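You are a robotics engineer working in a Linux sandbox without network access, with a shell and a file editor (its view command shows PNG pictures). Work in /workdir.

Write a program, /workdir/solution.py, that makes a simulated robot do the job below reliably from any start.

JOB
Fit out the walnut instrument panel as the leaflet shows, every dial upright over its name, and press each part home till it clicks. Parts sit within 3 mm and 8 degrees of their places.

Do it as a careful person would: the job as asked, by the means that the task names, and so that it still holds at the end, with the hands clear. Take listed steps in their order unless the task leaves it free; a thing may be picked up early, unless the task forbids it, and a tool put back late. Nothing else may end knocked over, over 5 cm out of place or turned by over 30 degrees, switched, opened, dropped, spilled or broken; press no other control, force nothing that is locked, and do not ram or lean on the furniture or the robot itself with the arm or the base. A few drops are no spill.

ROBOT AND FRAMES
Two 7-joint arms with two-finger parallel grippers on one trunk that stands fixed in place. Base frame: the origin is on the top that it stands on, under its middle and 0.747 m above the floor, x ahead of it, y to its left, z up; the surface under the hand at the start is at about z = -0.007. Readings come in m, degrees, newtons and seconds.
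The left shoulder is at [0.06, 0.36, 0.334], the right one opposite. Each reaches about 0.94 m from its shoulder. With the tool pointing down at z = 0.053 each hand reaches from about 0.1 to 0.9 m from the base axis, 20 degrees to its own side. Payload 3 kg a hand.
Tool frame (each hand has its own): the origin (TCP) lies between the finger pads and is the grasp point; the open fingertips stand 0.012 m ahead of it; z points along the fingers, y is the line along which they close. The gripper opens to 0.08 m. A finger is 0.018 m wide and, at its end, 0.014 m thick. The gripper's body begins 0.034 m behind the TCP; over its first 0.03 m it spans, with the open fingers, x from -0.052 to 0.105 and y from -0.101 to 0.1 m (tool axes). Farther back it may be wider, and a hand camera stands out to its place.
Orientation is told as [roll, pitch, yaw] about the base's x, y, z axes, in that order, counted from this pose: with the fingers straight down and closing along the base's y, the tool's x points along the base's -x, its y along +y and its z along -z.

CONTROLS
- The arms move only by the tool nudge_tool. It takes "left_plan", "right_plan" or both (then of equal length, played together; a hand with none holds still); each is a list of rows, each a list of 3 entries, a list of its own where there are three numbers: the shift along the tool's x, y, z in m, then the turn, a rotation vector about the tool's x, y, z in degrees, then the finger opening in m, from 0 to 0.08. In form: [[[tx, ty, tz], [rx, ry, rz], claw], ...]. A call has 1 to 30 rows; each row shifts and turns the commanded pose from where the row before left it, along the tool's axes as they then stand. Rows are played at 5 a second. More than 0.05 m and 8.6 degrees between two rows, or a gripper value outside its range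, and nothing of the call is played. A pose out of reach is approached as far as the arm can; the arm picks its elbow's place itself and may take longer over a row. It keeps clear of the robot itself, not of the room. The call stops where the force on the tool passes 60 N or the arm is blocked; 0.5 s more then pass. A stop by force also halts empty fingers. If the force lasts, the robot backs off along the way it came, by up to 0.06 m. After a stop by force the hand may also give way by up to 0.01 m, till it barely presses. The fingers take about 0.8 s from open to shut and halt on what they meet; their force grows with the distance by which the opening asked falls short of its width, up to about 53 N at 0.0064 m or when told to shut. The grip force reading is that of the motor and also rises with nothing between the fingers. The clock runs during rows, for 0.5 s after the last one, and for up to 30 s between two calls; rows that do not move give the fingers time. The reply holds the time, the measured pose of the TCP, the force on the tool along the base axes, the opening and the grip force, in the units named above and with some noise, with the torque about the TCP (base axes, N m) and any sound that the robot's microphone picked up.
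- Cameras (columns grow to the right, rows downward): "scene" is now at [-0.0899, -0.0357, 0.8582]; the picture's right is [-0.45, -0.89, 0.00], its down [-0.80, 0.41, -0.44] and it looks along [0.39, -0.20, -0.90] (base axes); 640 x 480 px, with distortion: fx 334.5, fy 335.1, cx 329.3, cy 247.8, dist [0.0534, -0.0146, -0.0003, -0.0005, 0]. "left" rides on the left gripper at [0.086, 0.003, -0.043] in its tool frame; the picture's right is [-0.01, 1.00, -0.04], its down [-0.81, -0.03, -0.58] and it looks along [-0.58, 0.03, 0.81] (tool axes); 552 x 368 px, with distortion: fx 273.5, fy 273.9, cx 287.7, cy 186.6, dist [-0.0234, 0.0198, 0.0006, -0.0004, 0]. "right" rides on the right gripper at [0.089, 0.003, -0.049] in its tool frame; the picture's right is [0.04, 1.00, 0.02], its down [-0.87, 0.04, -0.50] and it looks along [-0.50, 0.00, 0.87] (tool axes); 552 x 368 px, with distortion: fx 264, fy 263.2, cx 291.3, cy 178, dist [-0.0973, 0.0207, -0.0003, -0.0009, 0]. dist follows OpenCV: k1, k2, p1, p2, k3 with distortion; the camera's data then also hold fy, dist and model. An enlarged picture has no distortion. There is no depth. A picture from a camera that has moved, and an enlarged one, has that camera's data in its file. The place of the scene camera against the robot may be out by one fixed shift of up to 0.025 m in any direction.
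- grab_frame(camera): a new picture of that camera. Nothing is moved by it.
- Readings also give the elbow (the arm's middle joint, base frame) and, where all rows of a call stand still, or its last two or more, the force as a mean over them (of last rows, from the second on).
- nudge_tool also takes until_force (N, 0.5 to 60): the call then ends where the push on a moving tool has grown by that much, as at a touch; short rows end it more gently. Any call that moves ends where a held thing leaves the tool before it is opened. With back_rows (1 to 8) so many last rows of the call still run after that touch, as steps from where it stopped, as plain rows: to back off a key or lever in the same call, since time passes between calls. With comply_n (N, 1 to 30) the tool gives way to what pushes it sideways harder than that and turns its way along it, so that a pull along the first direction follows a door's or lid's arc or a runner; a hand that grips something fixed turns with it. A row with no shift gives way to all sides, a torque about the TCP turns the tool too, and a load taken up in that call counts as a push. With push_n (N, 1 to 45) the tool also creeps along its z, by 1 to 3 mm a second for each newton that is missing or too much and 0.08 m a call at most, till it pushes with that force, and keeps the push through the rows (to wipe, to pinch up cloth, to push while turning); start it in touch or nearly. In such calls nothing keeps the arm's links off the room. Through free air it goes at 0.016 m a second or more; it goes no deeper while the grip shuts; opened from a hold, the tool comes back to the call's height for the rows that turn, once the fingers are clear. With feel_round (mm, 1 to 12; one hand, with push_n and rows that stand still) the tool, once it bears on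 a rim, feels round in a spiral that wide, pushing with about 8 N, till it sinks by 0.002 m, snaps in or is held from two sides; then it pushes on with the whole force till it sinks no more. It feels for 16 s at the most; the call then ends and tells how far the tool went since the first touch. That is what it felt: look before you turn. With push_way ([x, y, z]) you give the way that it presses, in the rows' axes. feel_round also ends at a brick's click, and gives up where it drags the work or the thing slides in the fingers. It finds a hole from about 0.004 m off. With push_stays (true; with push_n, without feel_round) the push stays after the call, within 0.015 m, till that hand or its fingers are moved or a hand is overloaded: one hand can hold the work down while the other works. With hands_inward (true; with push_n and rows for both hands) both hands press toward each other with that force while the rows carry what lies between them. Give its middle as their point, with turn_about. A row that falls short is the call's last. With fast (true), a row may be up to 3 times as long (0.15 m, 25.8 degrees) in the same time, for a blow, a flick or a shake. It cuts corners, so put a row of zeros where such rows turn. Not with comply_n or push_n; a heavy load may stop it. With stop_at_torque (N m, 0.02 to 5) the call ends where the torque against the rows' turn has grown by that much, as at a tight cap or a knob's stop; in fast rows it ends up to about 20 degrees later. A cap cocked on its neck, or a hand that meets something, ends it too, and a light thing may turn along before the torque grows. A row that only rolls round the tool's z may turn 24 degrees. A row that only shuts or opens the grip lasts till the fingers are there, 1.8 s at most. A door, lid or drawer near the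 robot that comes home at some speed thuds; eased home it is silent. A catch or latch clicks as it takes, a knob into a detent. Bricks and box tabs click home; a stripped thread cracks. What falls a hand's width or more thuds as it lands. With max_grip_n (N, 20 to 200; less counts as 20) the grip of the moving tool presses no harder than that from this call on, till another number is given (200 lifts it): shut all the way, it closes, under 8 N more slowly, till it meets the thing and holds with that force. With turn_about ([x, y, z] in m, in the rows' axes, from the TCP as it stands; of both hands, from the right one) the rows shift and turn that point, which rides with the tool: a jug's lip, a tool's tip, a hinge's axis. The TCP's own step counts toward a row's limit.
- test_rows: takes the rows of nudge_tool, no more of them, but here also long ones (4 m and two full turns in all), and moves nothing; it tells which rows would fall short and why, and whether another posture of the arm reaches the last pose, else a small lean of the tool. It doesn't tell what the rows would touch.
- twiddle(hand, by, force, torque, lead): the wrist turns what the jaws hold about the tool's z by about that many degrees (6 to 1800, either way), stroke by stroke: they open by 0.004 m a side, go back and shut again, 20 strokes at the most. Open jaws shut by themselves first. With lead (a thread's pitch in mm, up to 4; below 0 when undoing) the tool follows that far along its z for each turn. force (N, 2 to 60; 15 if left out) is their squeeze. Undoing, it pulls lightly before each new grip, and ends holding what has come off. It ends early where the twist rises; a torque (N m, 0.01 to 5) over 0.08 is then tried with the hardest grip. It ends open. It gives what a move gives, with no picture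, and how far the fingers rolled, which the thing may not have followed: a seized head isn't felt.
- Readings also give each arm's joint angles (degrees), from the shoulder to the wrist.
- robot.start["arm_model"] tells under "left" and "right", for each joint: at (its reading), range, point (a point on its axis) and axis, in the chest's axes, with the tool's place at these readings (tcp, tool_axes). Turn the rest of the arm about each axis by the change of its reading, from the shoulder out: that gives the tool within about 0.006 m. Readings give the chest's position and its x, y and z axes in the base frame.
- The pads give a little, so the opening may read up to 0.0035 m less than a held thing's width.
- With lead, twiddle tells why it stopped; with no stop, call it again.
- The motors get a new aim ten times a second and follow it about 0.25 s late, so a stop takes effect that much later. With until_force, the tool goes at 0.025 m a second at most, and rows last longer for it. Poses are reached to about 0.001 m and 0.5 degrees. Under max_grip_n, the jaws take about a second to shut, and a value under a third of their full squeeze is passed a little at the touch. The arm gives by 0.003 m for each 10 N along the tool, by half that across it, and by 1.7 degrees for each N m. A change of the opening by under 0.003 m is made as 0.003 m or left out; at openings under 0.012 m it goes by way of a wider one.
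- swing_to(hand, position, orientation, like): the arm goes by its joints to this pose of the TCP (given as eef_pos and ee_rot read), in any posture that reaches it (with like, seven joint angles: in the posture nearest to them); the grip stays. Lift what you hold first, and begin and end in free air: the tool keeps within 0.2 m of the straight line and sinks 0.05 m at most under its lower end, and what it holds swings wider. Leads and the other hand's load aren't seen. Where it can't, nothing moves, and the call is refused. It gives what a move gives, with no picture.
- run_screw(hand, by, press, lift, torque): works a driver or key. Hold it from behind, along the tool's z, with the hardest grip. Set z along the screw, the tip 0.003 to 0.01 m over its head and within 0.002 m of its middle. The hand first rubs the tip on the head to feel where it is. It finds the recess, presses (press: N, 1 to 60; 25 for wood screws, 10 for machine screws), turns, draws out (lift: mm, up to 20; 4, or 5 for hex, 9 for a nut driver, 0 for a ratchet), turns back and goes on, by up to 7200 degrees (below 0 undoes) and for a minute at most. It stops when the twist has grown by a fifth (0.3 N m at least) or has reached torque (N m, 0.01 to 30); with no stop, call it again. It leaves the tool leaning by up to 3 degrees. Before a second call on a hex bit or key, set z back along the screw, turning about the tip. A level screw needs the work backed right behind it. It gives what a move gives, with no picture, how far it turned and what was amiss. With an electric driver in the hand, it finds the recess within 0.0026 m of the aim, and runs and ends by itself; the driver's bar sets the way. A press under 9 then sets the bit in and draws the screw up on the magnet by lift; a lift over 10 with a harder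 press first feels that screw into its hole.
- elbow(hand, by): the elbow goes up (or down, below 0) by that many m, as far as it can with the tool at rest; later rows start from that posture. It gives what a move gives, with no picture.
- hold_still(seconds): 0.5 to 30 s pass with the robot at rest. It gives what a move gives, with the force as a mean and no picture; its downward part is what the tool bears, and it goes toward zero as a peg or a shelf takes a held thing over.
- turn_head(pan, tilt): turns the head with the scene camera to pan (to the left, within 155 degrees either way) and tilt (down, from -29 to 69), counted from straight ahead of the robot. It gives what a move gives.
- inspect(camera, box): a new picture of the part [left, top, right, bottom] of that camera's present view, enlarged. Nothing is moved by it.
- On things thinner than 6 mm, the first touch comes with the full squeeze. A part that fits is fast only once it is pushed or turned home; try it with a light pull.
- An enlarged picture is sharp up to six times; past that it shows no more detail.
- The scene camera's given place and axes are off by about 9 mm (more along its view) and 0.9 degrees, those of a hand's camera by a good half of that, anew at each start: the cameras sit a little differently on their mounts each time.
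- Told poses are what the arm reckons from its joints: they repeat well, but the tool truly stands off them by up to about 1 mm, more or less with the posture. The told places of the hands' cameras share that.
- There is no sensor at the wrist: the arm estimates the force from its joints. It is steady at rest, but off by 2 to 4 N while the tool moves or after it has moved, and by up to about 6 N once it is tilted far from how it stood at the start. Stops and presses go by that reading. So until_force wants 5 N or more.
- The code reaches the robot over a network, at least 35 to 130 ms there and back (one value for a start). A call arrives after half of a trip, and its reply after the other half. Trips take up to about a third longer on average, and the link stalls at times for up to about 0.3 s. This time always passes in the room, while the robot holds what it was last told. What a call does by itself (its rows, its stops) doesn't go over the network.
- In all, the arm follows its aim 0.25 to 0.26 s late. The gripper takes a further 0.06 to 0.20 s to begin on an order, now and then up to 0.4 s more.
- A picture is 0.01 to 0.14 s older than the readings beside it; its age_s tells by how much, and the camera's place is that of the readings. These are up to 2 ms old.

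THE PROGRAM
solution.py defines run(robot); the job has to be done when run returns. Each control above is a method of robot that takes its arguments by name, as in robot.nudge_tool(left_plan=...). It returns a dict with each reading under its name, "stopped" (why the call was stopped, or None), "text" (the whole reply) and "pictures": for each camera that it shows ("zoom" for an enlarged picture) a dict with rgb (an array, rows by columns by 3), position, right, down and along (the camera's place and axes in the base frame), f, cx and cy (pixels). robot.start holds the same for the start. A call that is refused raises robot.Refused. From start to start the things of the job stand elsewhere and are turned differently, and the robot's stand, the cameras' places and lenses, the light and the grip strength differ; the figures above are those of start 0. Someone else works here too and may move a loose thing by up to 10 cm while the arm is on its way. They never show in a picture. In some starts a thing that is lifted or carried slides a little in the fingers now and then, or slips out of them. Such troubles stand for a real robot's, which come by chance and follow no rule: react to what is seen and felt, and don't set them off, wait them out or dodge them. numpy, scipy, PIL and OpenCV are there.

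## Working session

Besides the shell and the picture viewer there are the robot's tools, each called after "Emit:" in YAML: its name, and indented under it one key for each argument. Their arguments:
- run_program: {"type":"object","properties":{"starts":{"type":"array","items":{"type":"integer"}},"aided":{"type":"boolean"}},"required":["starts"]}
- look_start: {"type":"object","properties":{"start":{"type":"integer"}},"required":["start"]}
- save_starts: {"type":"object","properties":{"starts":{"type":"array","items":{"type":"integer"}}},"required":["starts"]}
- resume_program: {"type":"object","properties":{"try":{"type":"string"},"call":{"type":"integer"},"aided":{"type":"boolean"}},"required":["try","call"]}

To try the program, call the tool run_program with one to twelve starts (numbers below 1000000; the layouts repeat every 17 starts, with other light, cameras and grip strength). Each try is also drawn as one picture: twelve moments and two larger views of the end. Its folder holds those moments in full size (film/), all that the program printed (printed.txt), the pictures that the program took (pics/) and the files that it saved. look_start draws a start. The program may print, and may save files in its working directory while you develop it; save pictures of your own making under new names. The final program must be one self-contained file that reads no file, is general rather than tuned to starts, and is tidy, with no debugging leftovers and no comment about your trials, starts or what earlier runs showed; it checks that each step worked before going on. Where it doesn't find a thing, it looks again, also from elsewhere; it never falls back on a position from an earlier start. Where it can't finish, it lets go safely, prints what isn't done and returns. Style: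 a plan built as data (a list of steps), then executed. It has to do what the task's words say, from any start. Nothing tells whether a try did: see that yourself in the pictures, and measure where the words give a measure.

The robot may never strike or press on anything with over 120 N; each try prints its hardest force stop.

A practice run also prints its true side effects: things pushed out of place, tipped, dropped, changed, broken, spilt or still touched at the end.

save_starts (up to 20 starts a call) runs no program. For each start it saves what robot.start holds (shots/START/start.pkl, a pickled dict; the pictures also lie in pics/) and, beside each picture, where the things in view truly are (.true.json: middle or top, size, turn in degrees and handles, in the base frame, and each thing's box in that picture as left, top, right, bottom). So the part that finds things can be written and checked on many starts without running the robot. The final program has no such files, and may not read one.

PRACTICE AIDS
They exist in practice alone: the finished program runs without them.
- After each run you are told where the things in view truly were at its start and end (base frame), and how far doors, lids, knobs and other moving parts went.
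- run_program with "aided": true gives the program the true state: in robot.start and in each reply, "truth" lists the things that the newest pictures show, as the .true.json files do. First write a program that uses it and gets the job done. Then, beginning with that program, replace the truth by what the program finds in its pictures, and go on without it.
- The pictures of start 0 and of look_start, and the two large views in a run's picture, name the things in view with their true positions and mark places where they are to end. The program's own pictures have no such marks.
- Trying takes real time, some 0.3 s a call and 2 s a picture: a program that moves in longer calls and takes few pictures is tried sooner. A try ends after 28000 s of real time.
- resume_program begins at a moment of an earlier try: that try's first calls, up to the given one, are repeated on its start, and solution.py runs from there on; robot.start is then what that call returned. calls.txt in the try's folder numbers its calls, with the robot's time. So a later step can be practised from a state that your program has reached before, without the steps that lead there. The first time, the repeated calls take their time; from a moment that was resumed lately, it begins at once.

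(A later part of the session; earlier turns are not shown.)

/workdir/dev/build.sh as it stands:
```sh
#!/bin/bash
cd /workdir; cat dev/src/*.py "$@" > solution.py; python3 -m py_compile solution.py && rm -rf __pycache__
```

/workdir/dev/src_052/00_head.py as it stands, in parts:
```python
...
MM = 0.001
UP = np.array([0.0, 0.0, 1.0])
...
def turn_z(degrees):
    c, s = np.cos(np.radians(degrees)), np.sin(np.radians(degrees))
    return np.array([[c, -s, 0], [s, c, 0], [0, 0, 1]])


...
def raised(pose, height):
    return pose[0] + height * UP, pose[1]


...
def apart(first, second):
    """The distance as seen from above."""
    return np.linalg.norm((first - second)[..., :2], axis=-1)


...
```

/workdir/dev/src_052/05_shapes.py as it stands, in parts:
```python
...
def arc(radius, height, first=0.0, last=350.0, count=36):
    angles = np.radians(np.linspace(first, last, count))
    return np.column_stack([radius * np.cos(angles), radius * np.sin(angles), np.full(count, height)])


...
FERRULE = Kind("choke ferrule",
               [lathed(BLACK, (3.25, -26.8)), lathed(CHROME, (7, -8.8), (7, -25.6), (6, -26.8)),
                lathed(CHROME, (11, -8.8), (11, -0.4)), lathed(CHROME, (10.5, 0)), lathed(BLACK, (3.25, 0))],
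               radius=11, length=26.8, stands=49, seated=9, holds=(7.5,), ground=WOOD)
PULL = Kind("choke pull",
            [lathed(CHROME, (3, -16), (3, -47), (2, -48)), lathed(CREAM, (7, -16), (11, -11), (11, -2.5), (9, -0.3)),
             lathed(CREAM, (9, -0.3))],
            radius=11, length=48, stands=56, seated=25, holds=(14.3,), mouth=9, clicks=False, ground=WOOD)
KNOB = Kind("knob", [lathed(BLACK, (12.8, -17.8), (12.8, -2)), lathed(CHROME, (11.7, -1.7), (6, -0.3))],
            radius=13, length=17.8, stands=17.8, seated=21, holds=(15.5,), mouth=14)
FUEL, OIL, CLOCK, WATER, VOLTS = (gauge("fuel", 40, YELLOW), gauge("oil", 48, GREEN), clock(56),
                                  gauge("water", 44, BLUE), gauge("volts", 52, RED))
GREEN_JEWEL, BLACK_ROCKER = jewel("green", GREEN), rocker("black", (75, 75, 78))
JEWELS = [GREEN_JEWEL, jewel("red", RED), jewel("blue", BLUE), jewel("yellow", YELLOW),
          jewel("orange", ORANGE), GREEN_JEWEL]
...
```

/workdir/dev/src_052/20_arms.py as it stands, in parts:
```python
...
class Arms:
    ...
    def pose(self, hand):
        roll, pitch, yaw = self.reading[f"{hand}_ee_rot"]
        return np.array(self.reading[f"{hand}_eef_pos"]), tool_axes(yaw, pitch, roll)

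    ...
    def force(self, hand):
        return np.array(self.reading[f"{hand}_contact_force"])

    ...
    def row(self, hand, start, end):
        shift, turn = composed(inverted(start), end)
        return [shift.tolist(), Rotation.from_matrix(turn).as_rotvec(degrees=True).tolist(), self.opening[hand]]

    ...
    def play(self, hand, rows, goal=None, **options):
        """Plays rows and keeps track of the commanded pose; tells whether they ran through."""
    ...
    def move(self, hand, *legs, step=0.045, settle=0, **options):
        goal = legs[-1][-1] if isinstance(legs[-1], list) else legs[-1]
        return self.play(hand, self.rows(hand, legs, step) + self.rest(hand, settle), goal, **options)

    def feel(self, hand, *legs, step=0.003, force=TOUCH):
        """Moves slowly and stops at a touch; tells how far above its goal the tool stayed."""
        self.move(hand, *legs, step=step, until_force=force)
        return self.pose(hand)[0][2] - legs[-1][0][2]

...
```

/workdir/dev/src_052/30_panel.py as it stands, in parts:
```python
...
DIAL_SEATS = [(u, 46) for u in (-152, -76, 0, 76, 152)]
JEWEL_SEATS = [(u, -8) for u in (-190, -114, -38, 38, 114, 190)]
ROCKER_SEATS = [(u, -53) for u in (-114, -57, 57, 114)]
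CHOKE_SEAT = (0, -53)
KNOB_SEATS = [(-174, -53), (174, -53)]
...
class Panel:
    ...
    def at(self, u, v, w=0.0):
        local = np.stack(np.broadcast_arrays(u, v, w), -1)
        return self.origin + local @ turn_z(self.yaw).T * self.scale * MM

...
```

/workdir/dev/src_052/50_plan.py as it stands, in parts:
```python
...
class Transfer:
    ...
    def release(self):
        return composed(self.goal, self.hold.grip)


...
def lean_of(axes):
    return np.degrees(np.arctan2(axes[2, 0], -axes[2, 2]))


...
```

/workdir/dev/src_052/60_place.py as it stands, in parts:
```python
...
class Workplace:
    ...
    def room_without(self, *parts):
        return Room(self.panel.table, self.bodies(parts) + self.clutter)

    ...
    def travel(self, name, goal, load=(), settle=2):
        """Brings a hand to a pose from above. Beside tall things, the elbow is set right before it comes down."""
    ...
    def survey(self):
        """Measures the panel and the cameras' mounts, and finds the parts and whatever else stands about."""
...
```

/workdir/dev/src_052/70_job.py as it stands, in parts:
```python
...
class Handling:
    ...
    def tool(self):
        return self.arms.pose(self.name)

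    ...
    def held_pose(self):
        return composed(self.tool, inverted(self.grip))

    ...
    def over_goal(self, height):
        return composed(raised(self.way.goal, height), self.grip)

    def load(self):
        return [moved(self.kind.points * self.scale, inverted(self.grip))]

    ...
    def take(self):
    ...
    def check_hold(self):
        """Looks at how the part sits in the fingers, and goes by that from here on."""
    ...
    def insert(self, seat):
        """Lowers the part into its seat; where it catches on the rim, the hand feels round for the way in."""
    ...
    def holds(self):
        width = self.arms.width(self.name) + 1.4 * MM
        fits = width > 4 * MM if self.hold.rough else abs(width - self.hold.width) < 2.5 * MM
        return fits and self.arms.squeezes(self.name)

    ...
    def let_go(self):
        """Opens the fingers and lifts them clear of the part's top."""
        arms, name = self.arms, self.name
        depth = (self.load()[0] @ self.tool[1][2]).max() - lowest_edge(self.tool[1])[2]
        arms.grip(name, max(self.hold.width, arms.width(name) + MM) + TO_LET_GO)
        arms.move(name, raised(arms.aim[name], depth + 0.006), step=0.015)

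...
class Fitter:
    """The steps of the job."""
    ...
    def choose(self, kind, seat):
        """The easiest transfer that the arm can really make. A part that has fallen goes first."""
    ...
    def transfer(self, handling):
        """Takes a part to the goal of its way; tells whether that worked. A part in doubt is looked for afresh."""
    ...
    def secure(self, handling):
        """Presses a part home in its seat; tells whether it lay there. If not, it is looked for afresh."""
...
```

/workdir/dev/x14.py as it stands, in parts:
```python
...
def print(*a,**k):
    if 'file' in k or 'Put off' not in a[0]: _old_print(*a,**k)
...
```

```bash
cd /workdir && grep -n -B8 -A4 "passed its limit" runs/053_start84/log.txt | cut -c1-420; echo; grep -n -B8 -A3 "passed its limit" runs/050_start70/log.txt | cut -c1-420; echo; grep -h "feel_round" runs/05[03]_start*/log.txt | cut -c1-330 | head -80
```

```text
248-   386.0 r n12 [228.2 -617.8 42.1] [-47 8 -0] e[-0.2 -0.5 0.0] F[0 0 1] w29.9/0 {'until_force': 8.0}  
249-   387.0 r n1 [228.3 -617.8 42.1] [-47 8 -0] e[0.0 -0.3 0.0] F[0 1 1] w16.1/60   
250-  insert
251-   394.8 r n33 [292.2 -99.3 125.4] [-17 8 -0] e[1.2 0.2 1.1] F[-1 -1 1] w16.1/60   
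252-  check_hold
253-   measure check_hold [-0.1 0.0 -0.0] [0.0 0.1 0.0] share 0.74 TRUE red warning jewel d[0 0 1] yaw 139.0/-17 tilt 1
254-   measure check_hold [-0.4 -0.0 0.8] [-0.0 0.8 0.0] share 0.86 TRUE red warning jewel d[1 0 0] yaw 139.0/-17 tilt 1
255-   396.0 r n3 [291.8 -99.9 112.5] [-17 8 0] e[0.8 -0.4 0.2] F[-1 -0 1] w16.1/60   
256:   398.1 r n15 [291.6 -99.2 104.1] [-17 8 0] e[0.6 0.3 18.5] F[-1 -1 0] w16.1/60 {'until_force': 8.0} stopped in row 8 (right hand): the force on the tool passed its limit at 60 N (the readings are from after the 
257-   404.9 r n2 [290.5 -99.9 86.4] [-17 8 1]  F[1 1 1] w16.1/60 {'push_n': 5, 'feel_round': 2, 'push_way': [-0.13744454603714665, -0.0034575232596453023, 0.990503428715697]} stopped in row 2 (right hand): it sank and bears again, or is held from two sides; the commanded pose is now t {'the right tool went since the first touch': [-0.0006, -0.0008, 0.0002]}
258-  let_go
259-   405.9 r n1 [290.4 -100.0 86.2] [-17 8 1] e[-0.1 -0.1 -0.2] F[-0 -0 -0] w24.2/0   
260-   407.0 r n3 [290.3 -100.0 105.1] [-17 8 1] e[-0.1 -0.0 -0.1] F[1 -0 -2] w24.2/0   
--
391-   550.6 r n1 [387.7 -573.2 24.3] [-20 8 -0] e[-0.3 0.5 -0.2] F[-0 -1 1] w22.5/60   
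392-  insert
393-   557.0 r n29 [243.5 -98.0 117.0] [-2 8 0] e[0.0 -0.2 1.8] F[-0 0 1] w22.5/60   
394-  check_hold
395-   measure check_hold [-0.1 0.0 0.0] [0.0 -0.0 -0.0] share 0.60 TRUE black dash rocker d[-0 0 1] yaw -92.0/-92 tilt 1
396-   measure check_hold [-0.6 0.0 0.4] [0.0 0.3 -0.0] share 0.63 TRUE black dash rocker d[0 0 1] yaw -92.0/-92 tilt 1
397-   558.3 r n3 [243.7 -98.2 103.3] [-2 8 -0] e[0.2 -0.4 0.1] F[0 0 0] w22.5/60   
398-   560.2 r n10 [243.7 -98.2 94.7] [-2 8 -0] e[0.2 -0.4 9.4] F[1 2 -0] w22.5/60 {'until_force': 8.0} stopped in row 6 (right hand): TOUCH 
399:   562.7 r n2 [244.1 -97.5 84.6] [-2 8 -0]  F[0 -1 -1] w22.5/60 {'push_n': 5, 'feel_round': 2, 'push_way': [-0.1391731009600654, 0.001728342950217998, 0.990266560477433]} stopped in row 2 (right hand): the force on the tool passed its limit at 98 N (the readings are from after the 
400-  let_go
401-   563.7 r n1 [243.9 -97.5 84.3] [-2 8 -0] e[-0.2 0.0 -0.3] F[0 -0 0] w29.7/0   
402-   564.9 r n3 [244.2 -97.3 111.4] [-2 8 -0] e[0.2 0.2 -0.0] F[-0 -1 -1] w29.7/0   
403-  press

525-   708.9 r n1 [450.7 -400.4 20.6] [-42 0 0] e[0.2 0.3 -0.4] F[2 1 1] w20.3/67   
526-  insert
527-   714.1 r n23 [260.8 -94.5 105.3] [3 0 0] e[0.1 -0.4 1.3] F[0 1 0] w20.3/67   
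528-  check_hold
529-   measure check_hold [-0.2 -0.8 -0.1] [0.0 0.0 -0.0] share 0.53 TRUE black dash rocker d[0 0 0] yaw -88.0/-88 tilt 0
530-   measure check_hold [-0.3 -0.8 -0.1] [0.0 0.1 -0.0] share 0.54 TRUE black dash rocker d[0 0 0] yaw -88.0/-88 tilt 0
531-   715.3 r n3 [261.8 -93.3 92.4] [3 0 0] e[0.9 -0.0 0.3] F[0 -0 -0] w20.3/67   
532-   717.3 r n10 [261.3 -93.3 85.4] [3 0 0] e[0.4 -0.0 9.5] F[0 1 1] w20.3/67 {'until_force': 8.0} stopped in row 7 (right hand): TOUCH 
533:   721.1 r n2 [259.6 -93.7 74.6] [3 0 0]  F[-2 1 4] w20.3/67 {'push_n': 5, 'feel_round': 2, 'push_way': [-0.0017453283658983088, -0.001745325707611866, 0.9999969538288952]} stopped in row 2 (right hand): the force on the tool passed its limit at 74 N (the readings are from after the {'the right tool went since the first touch': [-0.0015, -0.0003, -0.0108]}
534-  let_go
535-   722.4 r n1 [259.7 -93.6 74.7] [3 0 0] e[0.1 0.1 0.1] F[-0 1 0] w27.3/0   
536-   723.6 r n3 [259.3 -93.5 100.3] [3 0 0] e[-0.4 0.2 0.1] F[2 1 -0] w27.3/0   

   380.5 r n2 [295.1 18.1 79.3] [-12 16 0]  F[-1 2 0] w16.8/30 {'push_n': 5, 'feel_round': 2, 'push_way': [-0.2739592186924325, -0.0016785543882124158, 0.9617398447338023]} stopped in row 2 (right hand): it sank and bears again, or is held from two sides; the commanded pose is now t {'the right tool went since the first touch': 
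   418.8 r n2 [297.7 -60.1 76.3] [-13 1 0]  F[1 0 0] w17.2/30 {'push_n': 5, 'feel_round': 2, 'push_way': [0.0, 0.0, 1.0]} stopped in row 2 (right hand): it sank and bears again, or is held from two sides; the commanded pose is now t {'the right tool went since the first touch': [0.0012, -0.0002, -0.0196], 'heard': 'snap'}
   530.9 r n2 [308.0 -374.8 79.1] [2 30 1]  F[-0 3 -1] w17.0/30 {'push_n': 5, 'feel_round': 2, 'push_way': [-0.4984877397538304, 0.0030260343635249154, 0.8668914675039481]} stopped in row 2 (right hand): it sank and bears again, or is held from two sides; the commanded pose is now t {'the right tool went since the first touch': 
   706.4 l n2 [256.3 -238.1 75.8] [-177 7 -0]  F[-1 -1 0] w23.1/30 {'push_n': 5, 'feel_round': 2, 'push_way': [-0.13398618541829205, 0.0, 0.9909831997148364]} stopped in row 2 (left hand): it sank and bears again, or is held from two sides; the commanded pose is now th {'the left tool went since the first touch': [-0.0003, 0.000
   813.6 r n2 [259.3 -297.3 77.9] [2 34 -0]  F[1 2 -2] w23.8/30 {'push_n': 5, 'feel_round': 2, 'push_way': [-0.5562956155003049, 0.00435100462559178, 0.8309730783448317]} stopped in row 2 (right hand): it sank and bears again, or is held from two sides; the commanded pose is now t {'the right tool went since the first touch': [-
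   885.2 l n2 [254.0 -180.0 90.1] [-73 1 -1]  F[-0 -1 1] w21.7/30 {'push_n': 5, 'feel_round': 2, 'push_way': [-0.005235963831419579, 0.00174530444136891, 0.9999847691815924]} stopped in row 2 (left hand): it sank and bears again, or is held from two sides; the commanded pose is now th {'the left tool went since the first touch':
   994.4 r n2 [263.2 -359.0 83.8] [17 45 -0]  F[-0 2 1] w26.0/30 {'push_n': 5, 'feel_round': 2, 'push_way': [-0.705871570678681, 0.0012362856114764426, 0.7083387588615344]} stopped in row 2 (right hand): it sank and bears again, or is held from two sides; the commanded pose is now t {'the right tool went since the first touch': 
   464.9 r n2 [344.6 -215.9 85.2] [-8 16 0]  F[1 2 -0] w16.2/24 {'push_n': 5, 'feel_round': 2, 'push_way': [-0.2689198206152657, 0.0, 0.9631625667976582]} stopped in row 2 (right hand): it sank and bears again, or is held from two sides; the commanded pose is now t {'the right tool went since the first touch': [-0.0005, 0.0, -0.
   590.0 r n2 [288.8 -126.8 81.2] [97 8 0]  F[-0 3 3] w33.3/24 {'push_n': 5, 'feel_round': 2, 'push_way': [-0.1391731009600654, -0.003456680635603615, 0.9902620356896162]} stopped in row 2 (right hand): it sank and bears again, or is held from two sides; the commanded pose is now t {'the right tool went since the first touch': [
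   399.7 r n2 [291.8 29.1 87.2] [-12 8 -0]  F[2 0 1] w18.0/21 {'push_n': 5, 'feel_round': 2, 'push_way': [-0.13398618541829202, -0.0017295910885909756, 0.9909816903614926]} stopped in row 2 (right hand): it sank and bears again, or is held from two sides; the commanded pose is now t {'the right tool went since the first touch': 
   525.5 r n2 [304.4 -297.6 87.7] [2 30 -0]  F[0 -1 0] w17.7/21 {'push_n': 5, 'feel_round': 2, 'push_way': [-0.49999999999999994, 0.0015114987028135175, 0.8660240847526537]} stopped in row 2 (right hand): it sank and bears again, or is held from two sides; the commanded pose is now t {'the right tool went since the first touch':
   802.1 r n2 [257.1 -300.2 85.4] [2 40 0]  F[0 2 -0] w24.8/21 {'push_n': 5, 'feel_round': 2, 'push_way': [-0.6401096994849554, -0.005363587260841471, 0.7682648010659967]} stopped in row 2 (right hand): it sank and bears again, or is held from two sides; the commanded pose is now t {'the right tool went since the first touch': [
   878.0 l n2 [250.5 -176.9 95.9] [-58 -0 0]  F[1 -1 1] w22.5/21 {'push_n': 5, 'feel_round': 2, 'push_way': [0.0017453283658983086, 0.001745325707611866, 0.9999969538288952]} stopped in row 2 (left hand): it sank and bears again, or is held from two sides; the commanded pose is now th {'the left tool went since the first touch':
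   412.0 r n2 [304.7 -11.6 86.2] [-31 16 0]  F[-0 2 2] w17.2/56 {'push_n': 5, 'feel_round': 2, 'push_way': [-0.2739592186924325, 0.0016785543882124193, 0.9617398447338023]} stopped in row 2 (right hand): it sank and bears again, or is held from two sides; the commanded pose is now t {'the right tool went since the first touch': 
   454.4 r n2 [303.0 -93.7 85.3] [-1 8 -0]  F[2 1 0] w17.2/56 {'push_n': 5, 'feel_round': 2, 'push_way': [-0.133986185418292, -0.0017295910885909726, 0.9909816903614925]} stopped in row 2 (right hand): it sank and bears again, or is held from two sides; the commanded pose is now t {'the right tool went since the first touch': [0
   621.2 r n2 [254.3 -92.3 82.6] [89 8 0]  F[0 1 3] w35.6/55 {'push_n': 5, 'feel_round': 2, 'push_way': [-0.13917310096006544, 0.0, 0.9902680687415701]} stopped in row 2 (right hand): it sank and bears again, or is held from two sides; the commanded pose is now t {'the right tool went since the first touch': [-0.0007, -0.0002, -
   835.5 r n2 [250.6 -339.2 84.3] [-2 42 -0]  F[-0 3 1] w24.8/56 {'push_n': 5, 'feel_round': 2, 'push_way': [-0.6665324702494524, 0.00390328537153082, 0.7454657808823095]} stopped in row 2 (right hand): it sank and bears again, or is held from two sides; the commanded pose is now t {'the right tool went since the first touch': [
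   1005.1 r n2 [249.9 -404.7 90.8] [-1 45 0]  F[-0 4 2] w27.2/56 {'push_n': 5, 'feel_round': 2, 'push_way': [-0.6996633405133655, 0.004987919752298695, 0.714455268437586]} stopped in row 2 (right hand): it sank and bears again, or is held from two sides; the commanded pose is now t {'the right tool went since the first touch': [
   370.5 r n2 [298.6 -7.1 74.2] [4 0 -0]  F[2 1 1] w15.2/55 {'push_n': 5, 'feel_round': 2, 'push_way': [0.0, 0.0, 0.9999999999999999]} stopped in row 2 (right hand): it sank and bears again, or is held from two sides; the commanded pose is now t {'the right tool went since the first touch': [-0.0008, 0.0004, -0.0179], 'heard': '
   403.4 r n2 [304.1 -79.4 75.8] [-11 23 -0]  F[2 0 2] w15.2/55 {'push_n': 5, 'feel_round': 2, 'push_way': [-0.38268343236508967, 0.0, 0.9238795325112865]} stopped in row 2 (right hand): it sank and bears again, or is held from two sides; the commanded pose is now t {'the right tool went since the first touch': [-0.0005, 0.0002,
   514.0 r n2 [321.9 -369.1 76.3] [19 21 0]  F[2 -1 3] w14.8/55 {'push_n': 5, 'feel_round': 2, 'push_way': [-0.3485720473218151, 0.0016358648431058012, 0.9372805619301473]} stopped in row 2 (right hand): it sank and bears again, or is held from two sides; the commanded pose is now t {'the right tool went since the first touch': 
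   546.5 r n2 [260.5 -82.3 72.6] [4 -0 0]  F[1 -1 1] w20.7/55 {'push_n': 5, 'feel_round': 2, 'push_way': [0.008726535498373935, 0.0017452619091421206, 0.9999604000354536]} stopped in row 2 (right hand): it sank and bears again, or is held from two sides; the commanded pose is now t {'the right tool went since the first touch': [
   652.4 l n2 [269.8 -245.2 73.7] [-176 8 0]  F[2 0 1] w21.1/54 {'push_n': 5, 'feel_round': 2, 'push_way': [-0.14435620100097324, 0.006908137105036277, 0.9895016750234964]} stopped in row 2 (left hand): it sank and bears again, or is held from two sides; the commanded pose is now th {'the left tool went since the first touch': [
   718.3 r n2 [275.1 -298.9 75.5] [4 35 -0]  F[1 -1 1] w21.5/55 {'push_n': 5, 'feel_round': 2, 'push_way': [-0.5678437450531013, 0.0, 0.8231363685344418]} stopped in row 2 (right hand): it sank and bears again, or is held from two sides; the commanded pose is now t {'the right tool went since the first touch': [-0.0001, 0.0006, 
   822.2 r n2 [257.3 -24.9 79.0] [64 0 0]  F[0 1 2] w23.8/55 {'push_n': 5, 'feel_round': 2, 'push_way': [-0.0034906514152237326, -0.0034906301489807767, 0.9999878153526975]} stopped in row 2 (right hand): it sank and bears again, or is held from two sides; the commanded pose is now t {'the right tool went since the first touch':
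   868.4 r n2 [280.4 -357.9 80.6] [-49 50 -0]  F[2 -2 3] w23.0/55 {'push_n': 5, 'feel_round': 2, 'push_way': [-0.7615383075367368, 0.0, 0.648119901063131]} stopped in row 2 (right hand): it sank and bears again, or is held from two sides; the commanded pose is now t {'the right tool went since the first touch': [0.0013, -0.0003,
   530.5 r n2 [302.7 -91.7 78.6] [3 16 -0]  F[1 2 0] w13.3/67 {'push_n': 5, 'feel_round': 2, 'push_way': [-0.26891982061526565, -0.0016810349488033775, 0.963161099817551]} stopped in row 2 (right hand): it sank and bears again, or is held from two sides; the commanded pose is now t {'the right tool went since the first touch': [
   559.1 r n2 [305.8 -162.9 78.1] [-12 23 -0]  F[1 1 -0] w14.6/67 {'push_n': 5, 'feel_round': 2, 'push_way': [-0.38751558645210304, 0.0032179029147350116, 0.9218575352827107]} stopped in row 2 (right hand): it sank and bears again, or is held from two sides; the commanded pose is now t {'the right tool went since the first touch
   588.6 r n2 [250.3 118.7 74.5] [3 0 0]  F[-0 0 1] w20.3/67 {'push_n': 5, 'feel_round': 2, 'push_way': [-0.003490651415223732, 0.001745317732760636, 0.9999923845803572]} stopped in row 2 (right hand): it sank and bears again, or is held from two sides; the commanded pose is now t {'the right tool went since the first touch': [-
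   626.6 r n2 [251.9 65.1 74.6] [2 0 0]  F[1 2 0] w20.3/68 {'push_n': 5, 'feel_round': 2, 'push_way': [-0.00523596383141958, -0.00174530444136891, 0.9999847691815925]} stopped in row 2 (right hand): it sank and bears again, or is held from two sides; the commanded pose is now t {'the right tool went since the first touch': [-0.0
   659.4 r n2 [257.3 -41.0 74.7] [3 0 0]  F[0 -0 1] w20.3/67 {'push_n': 5, 'feel_round': 2, 'push_way': [-0.003490651415223732, 0.001745317732760636, 0.9999923845803572]} stopped in row 2 (right hand): it sank and bears again, or is held from two sides; the commanded pose is now t {'the right tool went since the first touch': [-
   721.1 r n2 [259.6 -93.7 74.6] [3 0 0]  F[-2 1 4] w20.3/67 {'push_n': 5, 'feel_round': 2, 'push_way': [-0.0017453283658983088, -0.001745325707611866, 0.9999969538288952]} stopped in row 2 (right hand): the force on the tool passed its limit at 74 N (the readings are from after the {'the right tool went since the first touch': 
   832.5 r n2 [246.6 174.7 80.0] [62 0 0]  F[-1 2 1] w22.9/67 {'push_n': 5, 'feel_round': 2, 'push_way': [-0.0034906514152237317, 2.168404344971009e-19, 0.9999939076577903]} stopped in row 2 (right hand): it sank and bears again, or is held from two sides; the commanded pose is now t {'the right tool went since the first touch':
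   863.2 r n2 [261.7 -149.9 82.6] [33 16 -0]  F[1 3 0] w22.4/67 {'push_n': 5, 'feel_round': 2, 'push_way': [-0.27563735581699916, -0.0016777173049726535, 0.9612602318534029]} stopped in row 2 (right hand): it sank and bears again, or is held from two sides; the commanded pose is now t {'the right tool went since the first touch'
   810.4 l n2 [236.3 -129.5 76.8] [3 0 0]  F[2 0 4] w21.3/62 {'push_n': 5, 'feel_round': 2, 'push_way': [-0.0017453283658983088, 0.0, 0.9999984769132878]}  {'the left tool went since the first touch': [0.0002, 0.0008, 0.0]}
   731.6 r n2 [232.7 202.4 87.6] [177 0 0]  F[-1 -0 1] w24.8/37 {'push_n': 5, 'feel_round': 2, 'push_way': [-0.0017453283658983088, 0.0, 0.9999984769132877]} stopped in row 2 (right hand): it sank and bears again, or is held from two sides; the commanded pose is now t {'the right tool went since the first touch': [-0.0005, -0.00
   892.0 l n2 [229.3 140.0 102.8] [-62 23 0]  F[-1 1 0] w22.6/38 {'push_n': 5, 'feel_round': 2, 'push_way': [-0.38751558645210304, -0.001608953907943772, 0.9218617475109837]} stopped in row 2 (left hand): it sank and bears again, or is held from two sides; the commanded pose is now th {'the left tool went since the first touch':
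   591.1 r n2 [233.1 -33.6 80.4] [7 0 0]  F[1 1 1] w21.8/28 {'push_n': 5, 'feel_round': 2, 'push_way': [-0.003490651415223732, -0.003490630148980776, 0.9999878153526973]}  {'the right tool went since the first touch': [0.0001, -0.0003, 0.0001]}
   809.9 l n2 [244.2 -143.7 94.3] [-38 45 1]  F[-1 0 3] w20.4/28 {'push_n': 5, 'feel_round': 2, 'push_way': [-0.7071067811865475, -0.0037023855312442733, 0.707097088341748]} stopped in row 2 (left hand): it sank and bears again, or is held from two sides; the commanded pose is now th {'the left tool went since the first touch': 
   543.4 l n2 [292.6 311.0 87.2] [-5 30 -0]  F[1 1 2] w24.6/66 {'push_n': 5, 'feel_round': 2, 'push_way': [-0.4984877397538301, -0.0015130194862223376, 0.8668954285766836]} stopped in row 2 (left hand): it sank and bears again, or is held from two sides; the commanded pose is now th {'the left tool went since the first touch': [
   581.7 r n2 [285.5 250.1 85.3] [175 -8 0]  F[1 0 3] w23.7/66 {'push_n': 5, 'feel_round': 2, 'push_way': [0.13744454603714665, 0.0034575232596453006, 0.990503428715697]} stopped in row 2 (right hand): it sank and bears again, or is held from two sides; the commanded pose is now t {'the right tool went since the first touch': [-
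   418.4 r n2 [294.9 -171.4 74.7] [-9 23 -0]  F[-2 -1 2] w14.7/50 {'push_n': 5, 'feel_round': 2, 'push_way': [-0.39073112848927377, 0.0016065832316776094, 0.9205034514437294]} stopped in row 2 (right hand): it sank and bears again, or is held from two sides; the commanded pose is now t {'the right tool went since the first touch
   540.7 r n2 [287.3 -99.6 74.4] [-9 45 0]  F[-2 -0 2] w15.0/50 {'push_n': 5, 'feel_round': 2, 'push_way': [-0.7071067811865476, -6.938893903907228e-18, 0.7071067811865476]} stopped in row 2 (right hand): it sank and bears again, or is held from two sides; the commanded pose is now t {'the right tool went since the first touch':
   572.9 r n2 [244.4 -104.4 70.8] [7 7 -0]  F[-0 0 2] w20.7/51 {'push_n': 5, 'feel_round': 2, 'push_way': [-0.12533323356430426, 0.00692621097531075, 0.9920905241790396]} stopped in row 2 (right hand): it sank and bears again, or is held from two sides; the commanded pose is now t {'the right tool went since the first touch': [-
   897.8 r n2 [237.7 -48.1 77.1] [66 0 0]  F[-1 -1 1] w23.0/50 {'push_n': 5, 'feel_round': 2, 'push_way': [0.0, 0.0, 1.0]} stopped in row 2 (right hand): it sank and bears again, or is held from two sides; the commanded pose is now t {'the right tool went since the first touch': [-0.0007, -0.0002, -0.0068]}
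   384.1 r n2 [317.4 -103.6 78.4] [105 0 0]  F[-1 1 -2] w15.4/24 {'push_n': 5, 'feel_round': 2, 'push_way': [0.0017453283658983088, 0.0017453257076118665, 0.9999969538288953]} stopped in row 2 (right hand): it sank and bears again, or is held from two sides; the commanded pose is now t {'the right tool went since the first touch
   638.7 l n2 [317.5 -177.0 78.9] [-0 0 0]  F[2 0 1] w15.9/24 {'push_n': 5, 'feel_round': 2, 'push_way': [-0.0017453283658983088, -0.001745325707611866, 0.9999969538288952]} stopped in row 2 (left hand): it sank and bears again, or is held from two sides; the commanded pose is now th {'the left tool went since the first touch': 
   747.9 r n2 [318.2 -396.3 81.3] [-15 23 0]  F[2 0 -1] w15.6/24 {'push_n': 5, 'feel_round': 2, 'push_way': [-0.387515586452103, -0.0016089539079438137, 0.9218617475109837]} stopped in row 2 (right hand): it sank and bears again, or is held from two sides; the commanded pose is now t {'the right tool went since the first touch':
   621.6 r n2 [264.8 130.8 85.5] [2 16 0]  F[-0 -1 2] w23.8/65 {'push_n': 5, 'feel_round': 2, 'push_way': [-0.2706004459758636, 0.0016802132126543159, 0.9626902801634716]} stopped in row 2 (right hand): it sank and bears again, or is held from two sides; the commanded pose is now t {'the right tool went since the first touch': [
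   811.0 l n2 [270.5 10.0 94.1] [17 0 -0]  F[0 -0 0] w21.8/65 {'push_n': 5, 'feel_round': 2, 'push_way': [-0.001745328365898309, -5.421010862427522e-20, 0.9999984769132877]} stopped in row 2 (left hand): it sank and bears again, or is held from two sides; the commanded pose is now th {'the left tool went since the first touch': 
   854.0 r n2 [262.8 195.5 90.3] [2 -0 -0]  F[0 1 2] w26.5/64 {'push_n': 5, 'feel_round': 2, 'push_way': [0.0, 0.001745328365898309, 0.9999984769132878]} stopped in row 2 (right hand): it sank and bears again, or is held from two sides; the commanded pose is now t {'the right tool went since the first touch': [-0.0012, -0.0007, 
   421.0 r n2 [296.6 -60.0 76.6] [-13 0 0]  F[-0 0 2] w17.0/39 {'push_n': 5, 'feel_round': 2, 'push_way': [0.003490651415223732, 0.0, 0.9999939076577904]} stopped in row 2 (right hand): it sank and bears again, or is held from two sides; the commanded pose is now t {'the right tool went since the first touch': [0.0005, -0.0003, 
   540.1 r n2 [308.9 -373.9 80.0] [2 30 -0]  F[-1 -1 2] w16.8/39 {'push_n': 5, 'feel_round': 2, 'push_way': [-0.4954586684324074, 0.0015160472216621812, 0.8686301914370737]} stopped in row 2 (right hand): it sank and bears again, or is held from two sides; the commanded pose is now t {'the right tool went since the first touch':
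   863.7 r n2 [258.6 -297.0 77.7] [2 42 -0]  F[-1 -2 -0] w23.8/39 {'push_n': 5, 'feel_round': 2, 'push_way': [-0.6652303546543609, -0.0026062536276545787, 0.746633633510078]} stopped in row 2 (right hand): it sank and bears again, or is held from two sides; the commanded pose is now t {'the right tool went since the first touch'
   938.7 l n2 [253.8 -179.1 86.8] [-73 0 -1]  F[-3 -3 4] w21.6/39 {'push_n': 5, 'feel_round': 2, 'push_way': [0.0017453283658983088, -1.0842021724855044e-19, 0.9999984769132877]} stopped in row 2 (left hand): it sank and bears again, or is held from two sides; the commanded pose is now th {'the left tool went since the first tou
   506.8 r n2 [355.1 -290.5 84.7] [7 40 -0]  F[1 2 2] w16.2/32 {'push_n': 5, 'feel_round': 2, 'push_way': [-0.6387678175155981, 0.0026857056456969647, 0.76939486760151]} stopped in row 2 (right hand): it sank and bears again, or is held from two sides; the commanded pose is now t {'the right tool went since the first touch': [0.
   563.4 r n2 [282.9 -70.5 79.8] [6 0 -0]  F[-1 1 0] w22.0/32 {'push_n': 5, 'feel_round': 2, 'push_way': [0.0, -0.0052359638314195805, 0.999986292247427]} stopped in row 2 (right hand): it sank and bears again, or is held from two sides; the commanded pose is now t {'the right tool went since the first touch': [-0.0005, -0.0007,
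   597.2 r n2 [289.1 -126.7 80.1] [96 0 0]  F[-1 1 -0] w33.1/32 {'push_n': 5, 'feel_round': 2, 'push_way': [-0.010471784116245792, -0.001745232668436617, 0.9999436463623116]} stopped in row 2 (right hand): it sank and bears again, or is held from two sides; the commanded pose is now t {'the right tool went since the first touch'
   708.0 l n2 [303.6 -239.2 80.2] [7 0 0]  F[-1 -0 0] w22.0/32 {'push_n': 5, 'feel_round': 2, 'push_way': [0.0, -0.0034906514152237326, 0.9999939076577905]} stopped in row 2 (left hand): it sank and bears again, or is held from two sides; the commanded pose is now th {'the left tool went since the first touch': [0.0008, 0.001, -
   546.9 r n2 [308.1 -379.4 88.5] [2 29 0]  F[-1 -3 6] w17.3/51 {'push_n': 5, 'feel_round': 2, 'push_way': [-0.49848773975383026, -1.734723475976807e-18, 0.866896748935603]} stopped in row 2 (right hand): it sank and bears again, or is held from two sides; the commanded pose is now t {'the right tool went since the first touch':
   404.9 r n2 [290.5 -99.9 86.4] [-17 8 1]  F[1 1 1] w16.1/60 {'push_n': 5, 'feel_round': 2, 'push_way': [-0.13744454603714665, -0.0034575232596453023, 0.990503428715697]} stopped in row 2 (right hand): it sank and bears again, or is held from two sides; the commanded pose is now t {'the right tool went since the first touch': [
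   502.0 r n2 [283.7 -334.4 89.2] [-2 35 0]  F[-0 2 2] w16.3/60 {'push_n': 5, 'feel_round': 2, 'push_way': [-0.5750052520432787, 1.734723475976807e-18, 0.8181497174250234]} stopped in row 2 (right hand): it sank and bears again, or is held from two sides; the commanded pose is now t {'the right tool went since the first touch': 
   562.7 r n2 [244.1 -97.5 84.6] [-2 8 -0]  F[0 -1 -1] w22.5/60 {'push_n': 5, 'feel_round': 2, 'push_way': [-0.1391731009600654, 0.001728342950217998, 0.990266560477433]} stopped in row 2 (right hand): the force on the tool passed its limit at 98 N (the readings are from after the 
   392.8 r n2 [300.1 -8.2 77.9] [-57 16 0]  F[-1 0 0] w15.0/53 {'push_n': 5, 'feel_round': 2, 'push_way': [-0.27563735581699916, -0.0016777173049726535, 0.9612602318534027]} stopped in row 2 (right hand): it sank and bears again, or is held from two sides; the commanded pose is now t {'the right tool went since the first touch':
   521.4 r n2 [318.2 -296.8 78.1] [-12 22 -1]  F[-1 0 1] w14.7/54 {'push_n': 5, 'feel_round': 2, 'push_way': [-0.3859060423243186, -0.0016101318961496067, 0.9225366843507409]} stopped in row 2 (right hand): it sank and bears again, or is held from two sides; the commanded pose is now t {'the right tool went since the first touch
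   619.6 r n2 [266.0 -136.9 74.3] [3 16 0]  F[-0 -1 1] w21.1/52 {'push_n': 5, 'feel_round': 2, 'push_way': [-0.26891982061526576, 0.0, 0.9631625667976583]} stopped in row 2 (right hand): it sank and bears again, or is held from two sides; the commanded pose is now t {'the right tool went since the first touch': [0.0, -0.0001, 0.
   699.8 l n2 [271.0 -244.9 73.6] [-177 8 0]  F[-0 -2 1] w21.1/53 {'push_n': 5, 'feel_round': 2, 'push_way': [-0.13571557243430435, 0.0017291803094273044, 0.9907463314765724]} stopped in row 2 (left hand): it sank and bears again, or is held from two sides; the commanded pose is now th {'the left tool went since the first touch'
   941.3 l n2 [279.3 -355.6 81.9] [49 35 -0]  F[-1 -2 3] w23.4/53 {'push_n': 5, 'feel_round': 2, 'push_way': [-0.5778576243835053, 0.0028488518338306013, 0.8161326178906713]} stopped in row 2 (left hand): it sank and bears again, or is held from two sides; the commanded pose is now th {'the left tool went since the first touch':
   491.7 r n2 [292.1 120.0 76.0] [2 8 0]  F[2 -0 -0] w14.8/54 {'push_n': 5, 'feel_round': 2, 'push_way': [-0.14090123193758267, 0.0017279163727231053, 0.9900221498246797]} stopped in row 2 (right hand): it sank and bears again, or is held from two sides; the commanded pose is now t {'the right tool went since the first touch': [
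   646.4 r n2 [249.7 118.0 75.0] [3 -1 -0]  F[1 1 1] w20.3/54 {'push_n': 5, 'feel_round': 2, 'push_way': [0.006981260297961553, 0.00523583623467443, 0.9999619232868701]} stopped in row 2 (right hand): it sank and bears again, or is held from two sides; the commanded pose is now t {'the right tool went since the first touch': [0.
   682.7 r n2 [252.2 64.9 74.8] [3 0 0]  F[1 1 1] w20.3/54 {'push_n': 5, 'feel_round': 2, 'push_way': [1.3552527156068805e-20, -0.003490651415223732, 0.9999939076577903]} stopped in row 2 (right hand): it sank and bears again, or is held from two sides; the commanded pose is now t {'the right tool went since the first touch': [0
   440.4 r n2 [279.6 -127.5 80.3] [3 8 -0]  F[-1 -0 0] w15.2/61 {'push_n': 5, 'feel_round': 2, 'push_way': [-0.13571557243430438, 0.005187519858765534, 0.990734259545184]} stopped in row 2 (right hand): it sank and bears again, or is held from two sides; the commanded pose is now t {'the right tool went since the first touch': [
   691.5 l n2 [238.8 -184.8 76.7] [3 0 -0]  F[-0 -1 1] w21.3/61 {'push_n': 5, 'feel_round': 2, 'push_way': [0.0017453283658983088, 0.0017453257076118663, 0.9999969538288952]} stopped in row 2 (left hand): it sank and bears again, or is held from two sides; the commanded pose is now th {'the left tool went since the first touch':
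   764.6 r n2 [245.9 -296.0 79.7] [2 40 0]  F[1 -0 2] w22.5/61 {'push_n': 5, 'feel_round': 2, 'push_way': [-0.6347305132022676, -0.0026973435419194204, 0.7727288657399844]} stopped in row 2 (right hand): it sank and bears again, or is held from two sides; the commanded pose is now t {'the right tool went since the first touch': 
   841.5 r n2 [248.6 -352.5 79.7] [3 42 -0]  F[1 -0 -0] w22.5/61 {'push_n': 5, 'feel_round': 2, 'push_way': [-0.6691306063588581, 0.0012970317438762494, 0.7431436936033854]} stopped in row 2 (right hand): it sank and bears again, or is held from two sides; the commanded pose is now t {'the right tool went since the first touch':
   965.3 r n2 [232.7 -71.4 83.8] [18 -0 -0]  F[1 -1 -0] w24.0/61 {'push_n': 5, 'feel_round': 2, 'push_way': [-0.00523596383141958, 0.006981164600572739, 0.9999619232868698]} stopped in row 2 (right hand): it sank and bears again, or is held from two sides; the commanded pose is now t {'the right tool went since the first touch':
   1029.5 r n2 [249.6 -410.8 85.7] [-12 45 0]  F[2 -0 1] w24.3/61 {'push_n': 5, 'feel_round': 2, 'push_way': [-0.7083398377245289, -0.003695918013700908, 0.7058618947658419]} stopped in row 2 (right hand): it sank and bears again, or is held from two sides; the commanded pose is now t {'the right tool went since the first touch'
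```

```bash
cd /workdir && cat runs/048_*/printed.txt | cut -c1-400; cat > dev/x16.py <<'EOF'

# own spiral with preload
def wriggle(A,h,width,pre):
    start,axes=A.pose(h)
    spiral=start+arc(1,0,0,1080,25)*np.linspace(0.8,width,25)[:,None]*MM-pre*MM*UP
    fm=0
    for i,stretch in enumerate(np.array_split(spiral,12)):
        poses=[(p,axes) for p in stretch]
        ok=A.play(h,[A.row(h,*q) for q in zip([A.aim[h],*poses],poses)])
        fm=max(fm,np.hypot(*A.force(h)[:2]))
        if not ok: return 'STOP',fm
        A.aim[h]=poses[-1]
        if A.pose(h)[0][2]<start[2]-1.3*MM: return i,fm
    return 'no',fm
def run(robot):
    _CTX['cap']=9000
    F=Fitter(robot); F.survey(); W,A=F.place,F.arms; P=W.panel
    for kind,seat in ((FUEL,DIAL_SEATS[0]),(JEWELS[2],JEWEL_SEATS[2]),(BLACK_ROCKER,ROCKER_SEATS[2]),(FERRULE,CHOKE_SEAT),(PULL,CHOKE_SEAT),(KNOB,KNOB_SEATS[1])):
        H=F.choose(kind,seat)
        if not H.way.seat: F.transfer(H); H=F.choose(kind,seat)
        H.take(); W.room=W.room_without(H.part); h=H.name
        rim=P.at(*seat,kind.mouth+kind.length)[2]; depth=rim-H.way.goal[0][2]
        entered=rim-np.clip(depth-0.0035,0.004,0.006)
        o=''
        for n,a in enumerate(range(0,360,45)):
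            if not H.holds(): o+=' LOST'; break
            W.travel(h,H.over_goal(depth+0.018),H.load()); H.check_hold()
            off=turn_z(a+10)[:,0]*(0.0025 if kind is FUEL else 0.0018); p,ax=H.over_goal(0)
            low=max(H.way.release[0][2],p[2]+entered-H.way.goal[0][2]-0.0008)
            A.move(h,raised((p+off,ax),depth+0.006),step=0.008); A.feel(h,(np.r_[(p+off)[:2],low],ax),step=0.002)
            if H.held_pose[0][2]>entered+0.0005:
                z=(rim-H.held_pose[0][2])*1000; s=H.tool[0]
                r=wriggle(A,h,3.2,2.5)
                A.feel(h,H.tool,(np.r_[H.tool[0][:2],low],ax),step=0.002)
                o+=' [%.1f %s %.0fN d%.1f %s]'%(z,r[0],r[1],apart(s,H.tool[0])*1000,'OK' if H.held_pose[0][2]<entered+0.0005 else 'FAIL %.1f'%((rim-H.held_pose[0][2])*1000))
            else: o+=' in'
            A.move(h,raised(A.pose(h),rim-H.held_pose[0][2]+0.006),step=0.008)
        print(kind.name,h,'lean %.0f'%lean_of(ax),o)
        try: H.insert(seat)
        except Trouble as t: print(t)
        H.let_go(); F.secure(H)
EOF
dev/build.sh dev/log.py dev/x16.py
```

```text
black rocker right lean 22 3  [-0N 6.2s 12mm ] [-1N 4.3s 12mm ] [1N 7.1s 12mm ] [1N 6.6s 11mm ] [-0N 17.2s 12mm ] [1N 5.4s 1mm ] [0N 6.6s 12mm ] [1N 4.8s 12mm ]
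black rocker right lean 20 5  [0N 4.0s 12mm ] [-1N 4.4s 12mm ] [1N 5.9s 11mm ] [-1N 4.5s 12mm ] [0N 4.9s 11mm ] [-0N 9.9s 11mm ] [2N 4.6s 1mm ] [-0N 5.2s 11mm ]
black rocker right lean 19 8  [1N 4.2s 11mm ] [1N 3.8s 11mm ] [-1N 4.1s 12mm ] [-2N 5.1s 12mm ] [1N 5.3s 12mm ] [0N 3.8s 12mm ] [-0N 6.2s 12mm ] [0N 3.6s 12mm ]
Traceback (most recent call last):
  File "solution.py", line 2289, in run
    H=F.choose(kind,seat); H.take(); W.room=W.room_without(H.part); h=H.name
                           ~~~~~~^^
  File "solution.py", line 2211, in new
    r=old(*a,**k)
  File "solution.py", line 1940, in take
    raise Trouble(f"the {self.kind.name} is not where it was")
<run_path>.Trouble: the fuel gauge is not where it was
```

Emit:
run_program:
  starts: [84,66]
  aided: true

```text
start 84: the program ran to its end; ended at 852 s after 602 calls; force stops 0; side effects: the hand isn't clear of dp knob; picture: runs/054_start84/film.png
truly, at the start (base frame, m): cream choke pull middle [0.514, 0.173, 0.032], turned -15.0 degrees; fuel gauge middle [0.476, 0.014, 0.02], turned -83.0 degrees; oil gauge middle [0.254, 0.173, 0.024], turned -105.0 degrees; dash clock middle [0.252, 0.085, 0.028], turned -83.0 degrees; green warning jewel middle [0.243, -0.526, 0.025], turned 6.0 degrees; red warning jewel middle [0.228, -0.617, 0.025], turned 110.0 degrees; blue warning jewel middle [0.236, -0.572, 0.025], turned -130.0 degrees; yellow warning jewel middle [0.187, -0.611, 0.025], turned 125.0 degrees; orange warning jewel middle [0.195, -0.565, 0.025], turned 55.0 degrees; green warning jewel middle [0.177, -0.515, 0.025], turned -167.0 degrees; black dash rocker middle [0.34, -0.485, 0.016], turned -78.0 degrees; red dash rocker middle [0.452, -0.42, 0.016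], turned -79.0 degrees; black dash rocker middle [0.299, -0.652, 0.016], turned -91.0 degrees; black dash rocker middle [0.388, -0.575, 0.016], turned -110.0 degrees; chrome choke ferrule middle [0.508, 0.214, 0.036], turned 177.0 degrees; fluted dash knob middle [0.425, -0.488, 0.008], turned -118.0 degrees
truly, at the end (base frame, m): cream choke pull middle [0.24, -0.215, 0.072], turned -15.0 degrees; fuel gauge middle [0.348, -0.062, 0.061], turned -92.0 degrees; oil gauge middle [0.254, 0.173, 0.024], turned -105.0 degrees; dash clock middle [0.252, 0.085, 0.028], turned -83.0 degrees; volt gauge middle [0.387, 0.068, 0.026], turned -75.0 degrees; green warning jewel middle [0.243, -0.526, 0.025], turned 6.0 degrees; red warning jewel middle [0.228, -0.617, 0.025], turned 110.0 degrees; yellow warning jewel middle [0.187, -0.611, 0.025], turned 125.0 degrees; orange warning jewel middle [0.195, -0.565, 0.025], turned 55.0 degrees; green warning jewel middle [0.177, -0.515, 0.025], turned -167.0 degrees; black dash rocker middle [0.34, -0.485, 0.016], turned -78.0 degrees; red dash rocker middle [0.452, -0.42, 0.016], turned -79.0 degrees; black dash rocker middle [0.299, -0.652, 0.016], turned -91.0 degrees; black dash rocker middle [0.238, -0.274, 0.068], turned -91.0 degrees; chrome choke ferrule middle [0.24, -0.215, 0.067], turned 154.0 degrees; fluted dash knob middle [0.234, -0.395, 0.084], turned -51.0 degrees
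fuel gauge left lean 1  in in in in in in [3.6 0 2N d0.8 OK] [3.9 0 2N d0.5 OK]
blue jewel right lean 22  [1.3 2 5N d1.0 OK] [0.7 2 7N d1.8 OK] [1.1 2 5N d1.0 OK] [0.8 3 9N d1.0 OK] [1.8 0 2N d0.4 OK] [1.0 0 2N d0.6 OK] [1.8 0 2N d0.5 OK] [1.3 1 6N d1.1 OK]
black rocker right lean 47  [1.5 1 4N d0.6 OK] [1.5 2 7N d1.5 OK] [0.9 2 8N d1.8 OK] [1.5 2 4N d2.0 OK] [0.9 3 7N d1.2 OK] [0.8 1 3N d1.1 OK] [1.5 4 11N d1.3 OK] [1.4 5 12N d1.5 OK]
choke ferrule left lean 2  [0.6 5 7N d1.4 OK] [-0.4 2 4N d1.9 OK] in [-0.7 3 3N d1.6 OK] in [-0.5 4 3N d2.6 OK] [-0.4 4 10N d1.9 OK] [0.1 1 2N d1.2 OK]
choke pull left lean 2  [-0.3 1 1N d1.3 OK] in in [3.8 1 7N d0.5 OK] [-0.3 4 6N d2.1 OK] [-0.0 4 6N d1.9 OK] [0.1 4 6N d1.9 OK] [-0.3 5 4N d2.8 OK]
knob right lean 50  [2.4 0 8N d0.2 OK] [1.8 2 9N d0.8 OK] [2.6 0 9N d0.1 OK] [1.8 0 9N d0.6 OK] in [0.7 0 2N d1.4 OK] [0.7 0 3N d1.4 OK] [0.5 1 5N d1.7 OK]

start 66: the program ran to its end; ended at 1052 s after 736 calls; force stops 1, the hardest at 61 N; side effects: the hand isn't clear of dp knob; picture: runs/054_start66/film.png
truly, at the start (base frame, m): cream choke pull middle [0.44, 0.15, 0.029], turned -47.0 degrees; fuel gauge middle [0.337, 0.255, 0.016], turned -31.0 degrees; oil gauge middle [0.474, 0.288, 0.021], turned -98.0 degrees; volt gauge middle [0.358, 0.147, 0.023], turned -61.0 degrees; green warning jewel middle [0.257, -0.553, 0.022], turned 146.0 degrees; red warning jewel middle [0.241, -0.508, 0.022], turned -69.0 degrees; blue warning jewel middle [0.314, -0.584, 0.022], turned -21.0 degrees; yellow warning jewel middle [0.297, -0.539, 0.022], turned 53.0 degrees; orange warning jewel middle [0.281, -0.493, 0.022], turned 27.0 degrees; green warning jewel middle [0.273, -0.599, 0.022], turned 93.0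 degrees; black dash rocker middle [0.41, -0.579, 0.013], turned 117.0 degrees; red dash rocker middle [0.478, -0.476, 0.013], turned 70.0 degrees; black dash rocker middle [0.377, -0.53, 0.013], turned -79.0 degrees; black dash rocker middle [0.426, -0.459, 0.013], turned -93.0 degrees; chrome choke ferrule middle [0.481, 0.163, 0.033], turned 25.0 degrees; fluted dash knob middle [0.587, -0.477, 0.005], turned -48.0 degrees
truly, at the end (base frame, m): cream choke pull middle [0.25, -0.177, 0.072], turned -45.0 degrees; fuel gauge middle [0.35, -0.009, 0.06], turned -87.0 degrees; oil gauge middle [0.474, 0.288, 0.021], turned -98.0 degrees; dash clock middle [0.242, 0.14, 0.025], turned -105.0 degrees; volt gauge middle [0.358, 0.147, 0.023], turned -61.0 degrees; green warning jewel middle [0.257, -0.553, 0.022], turned 146.0 degrees; red warning jewel middle [0.241, -0.508, 0.022], turned -69.0 degrees; blue warning jewel middle [0.289, -0.132, 0.078], turned -94.0 degrees; yellow warning jewel middle [0.297, -0.539, 0.022], turned 53.0 degrees; orange warning jewel middle [0.281, -0.493, 0.022], turned 27.0 degrees; green warning jewel middle [0.273, -0.599, 0.022], turned 93.0 degrees; black dash rocker middle [0.253, -0.239, 0.067], turned 92.0 degrees; red dash rocker middle [0.478, -0.476, 0.013], turned 70.0 degrees; black dash rocker middle [0.377, -0.53, 0.013], turned -79.0 degrees; black dash rocker middle [0.426, -0.459, 0.013], turned -93.0 degrees; chrome choke ferrule middle [0.25, -0.177, 0.066], turned -35.0 degrees
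fuel gauge right lean 2  [3.9 1 5N d0.5 OK] [2.5 1 7N d1.3 OK] in in in in in [2.8 1 5N d0.7 OK]
blue jewel right lean 5  [-0.1 3 5N d0.9 FAIL 1.2] [0.4 2 7N d1.5 OK] [0.5 3 5N d1.4 OK] [0.7 11 7N d3.4 FAIL 2.1] [0.6 11 8N d3.7 FAIL 2.2] [1.4 11 8N d3.4 FAIL 3.1] [2.6 11 8N d4.3 FAIL 4.6] [3.8 9 7N d1.6 FAIL 5.3]
Not done: the blue jewel was pressed firmly in its seat but has not clicked.
black rocker right lean 34  [0.4 6 9N d1.6 OK] [1.2 6 9N d1.8 OK] [0.9 2 6N d1.1 OK] [1.0 4 9N d0.8 OK] [1.1 0 3N d1.2 OK] [1.4 0 4N d1.1 OK] [1.3 1 5N d1.6 OK] [0.8 5 9N d1.7 OK]
choke ferrule left lean 1  [-0.2 1 2N d1.9 OK] [-0.3 6 4N d1.7 OK] [0.2 no 4N d1.8 FAIL 1.1] [0.7 no 3N d1.8 FAIL 1.6] [1.1 no 3N d2.9 FAIL 2.1] [1.5 11 3N d3.9 FAIL 3.3] [2.6 no 3N d2.2 FAIL 3.5] [3.1 7 6N d4.5 OK]
choke pull left lean 4  [0.8 1 4N d0.9 OK] in in [0.3 3 4N d1.4 OK] [-0.3 3 2N d2.1 OK] [0.1 4 4N d1.0 OK] [-0.4 1 3N d1.6 FAIL 1.0] [0.8 0 3N d0.7 OK]
knob right lean 36  [1.2 5 8N d0.7 OK] [0.8 2 7N d1.3 FAIL 4.9] [0.6 2 5N d1.1 OK] in in [0.6 0 3N d0.9 OK] [-0.6 1 6N d1.7 FAIL 1.4] [-0.3 1 4N d1.9 OK]
```

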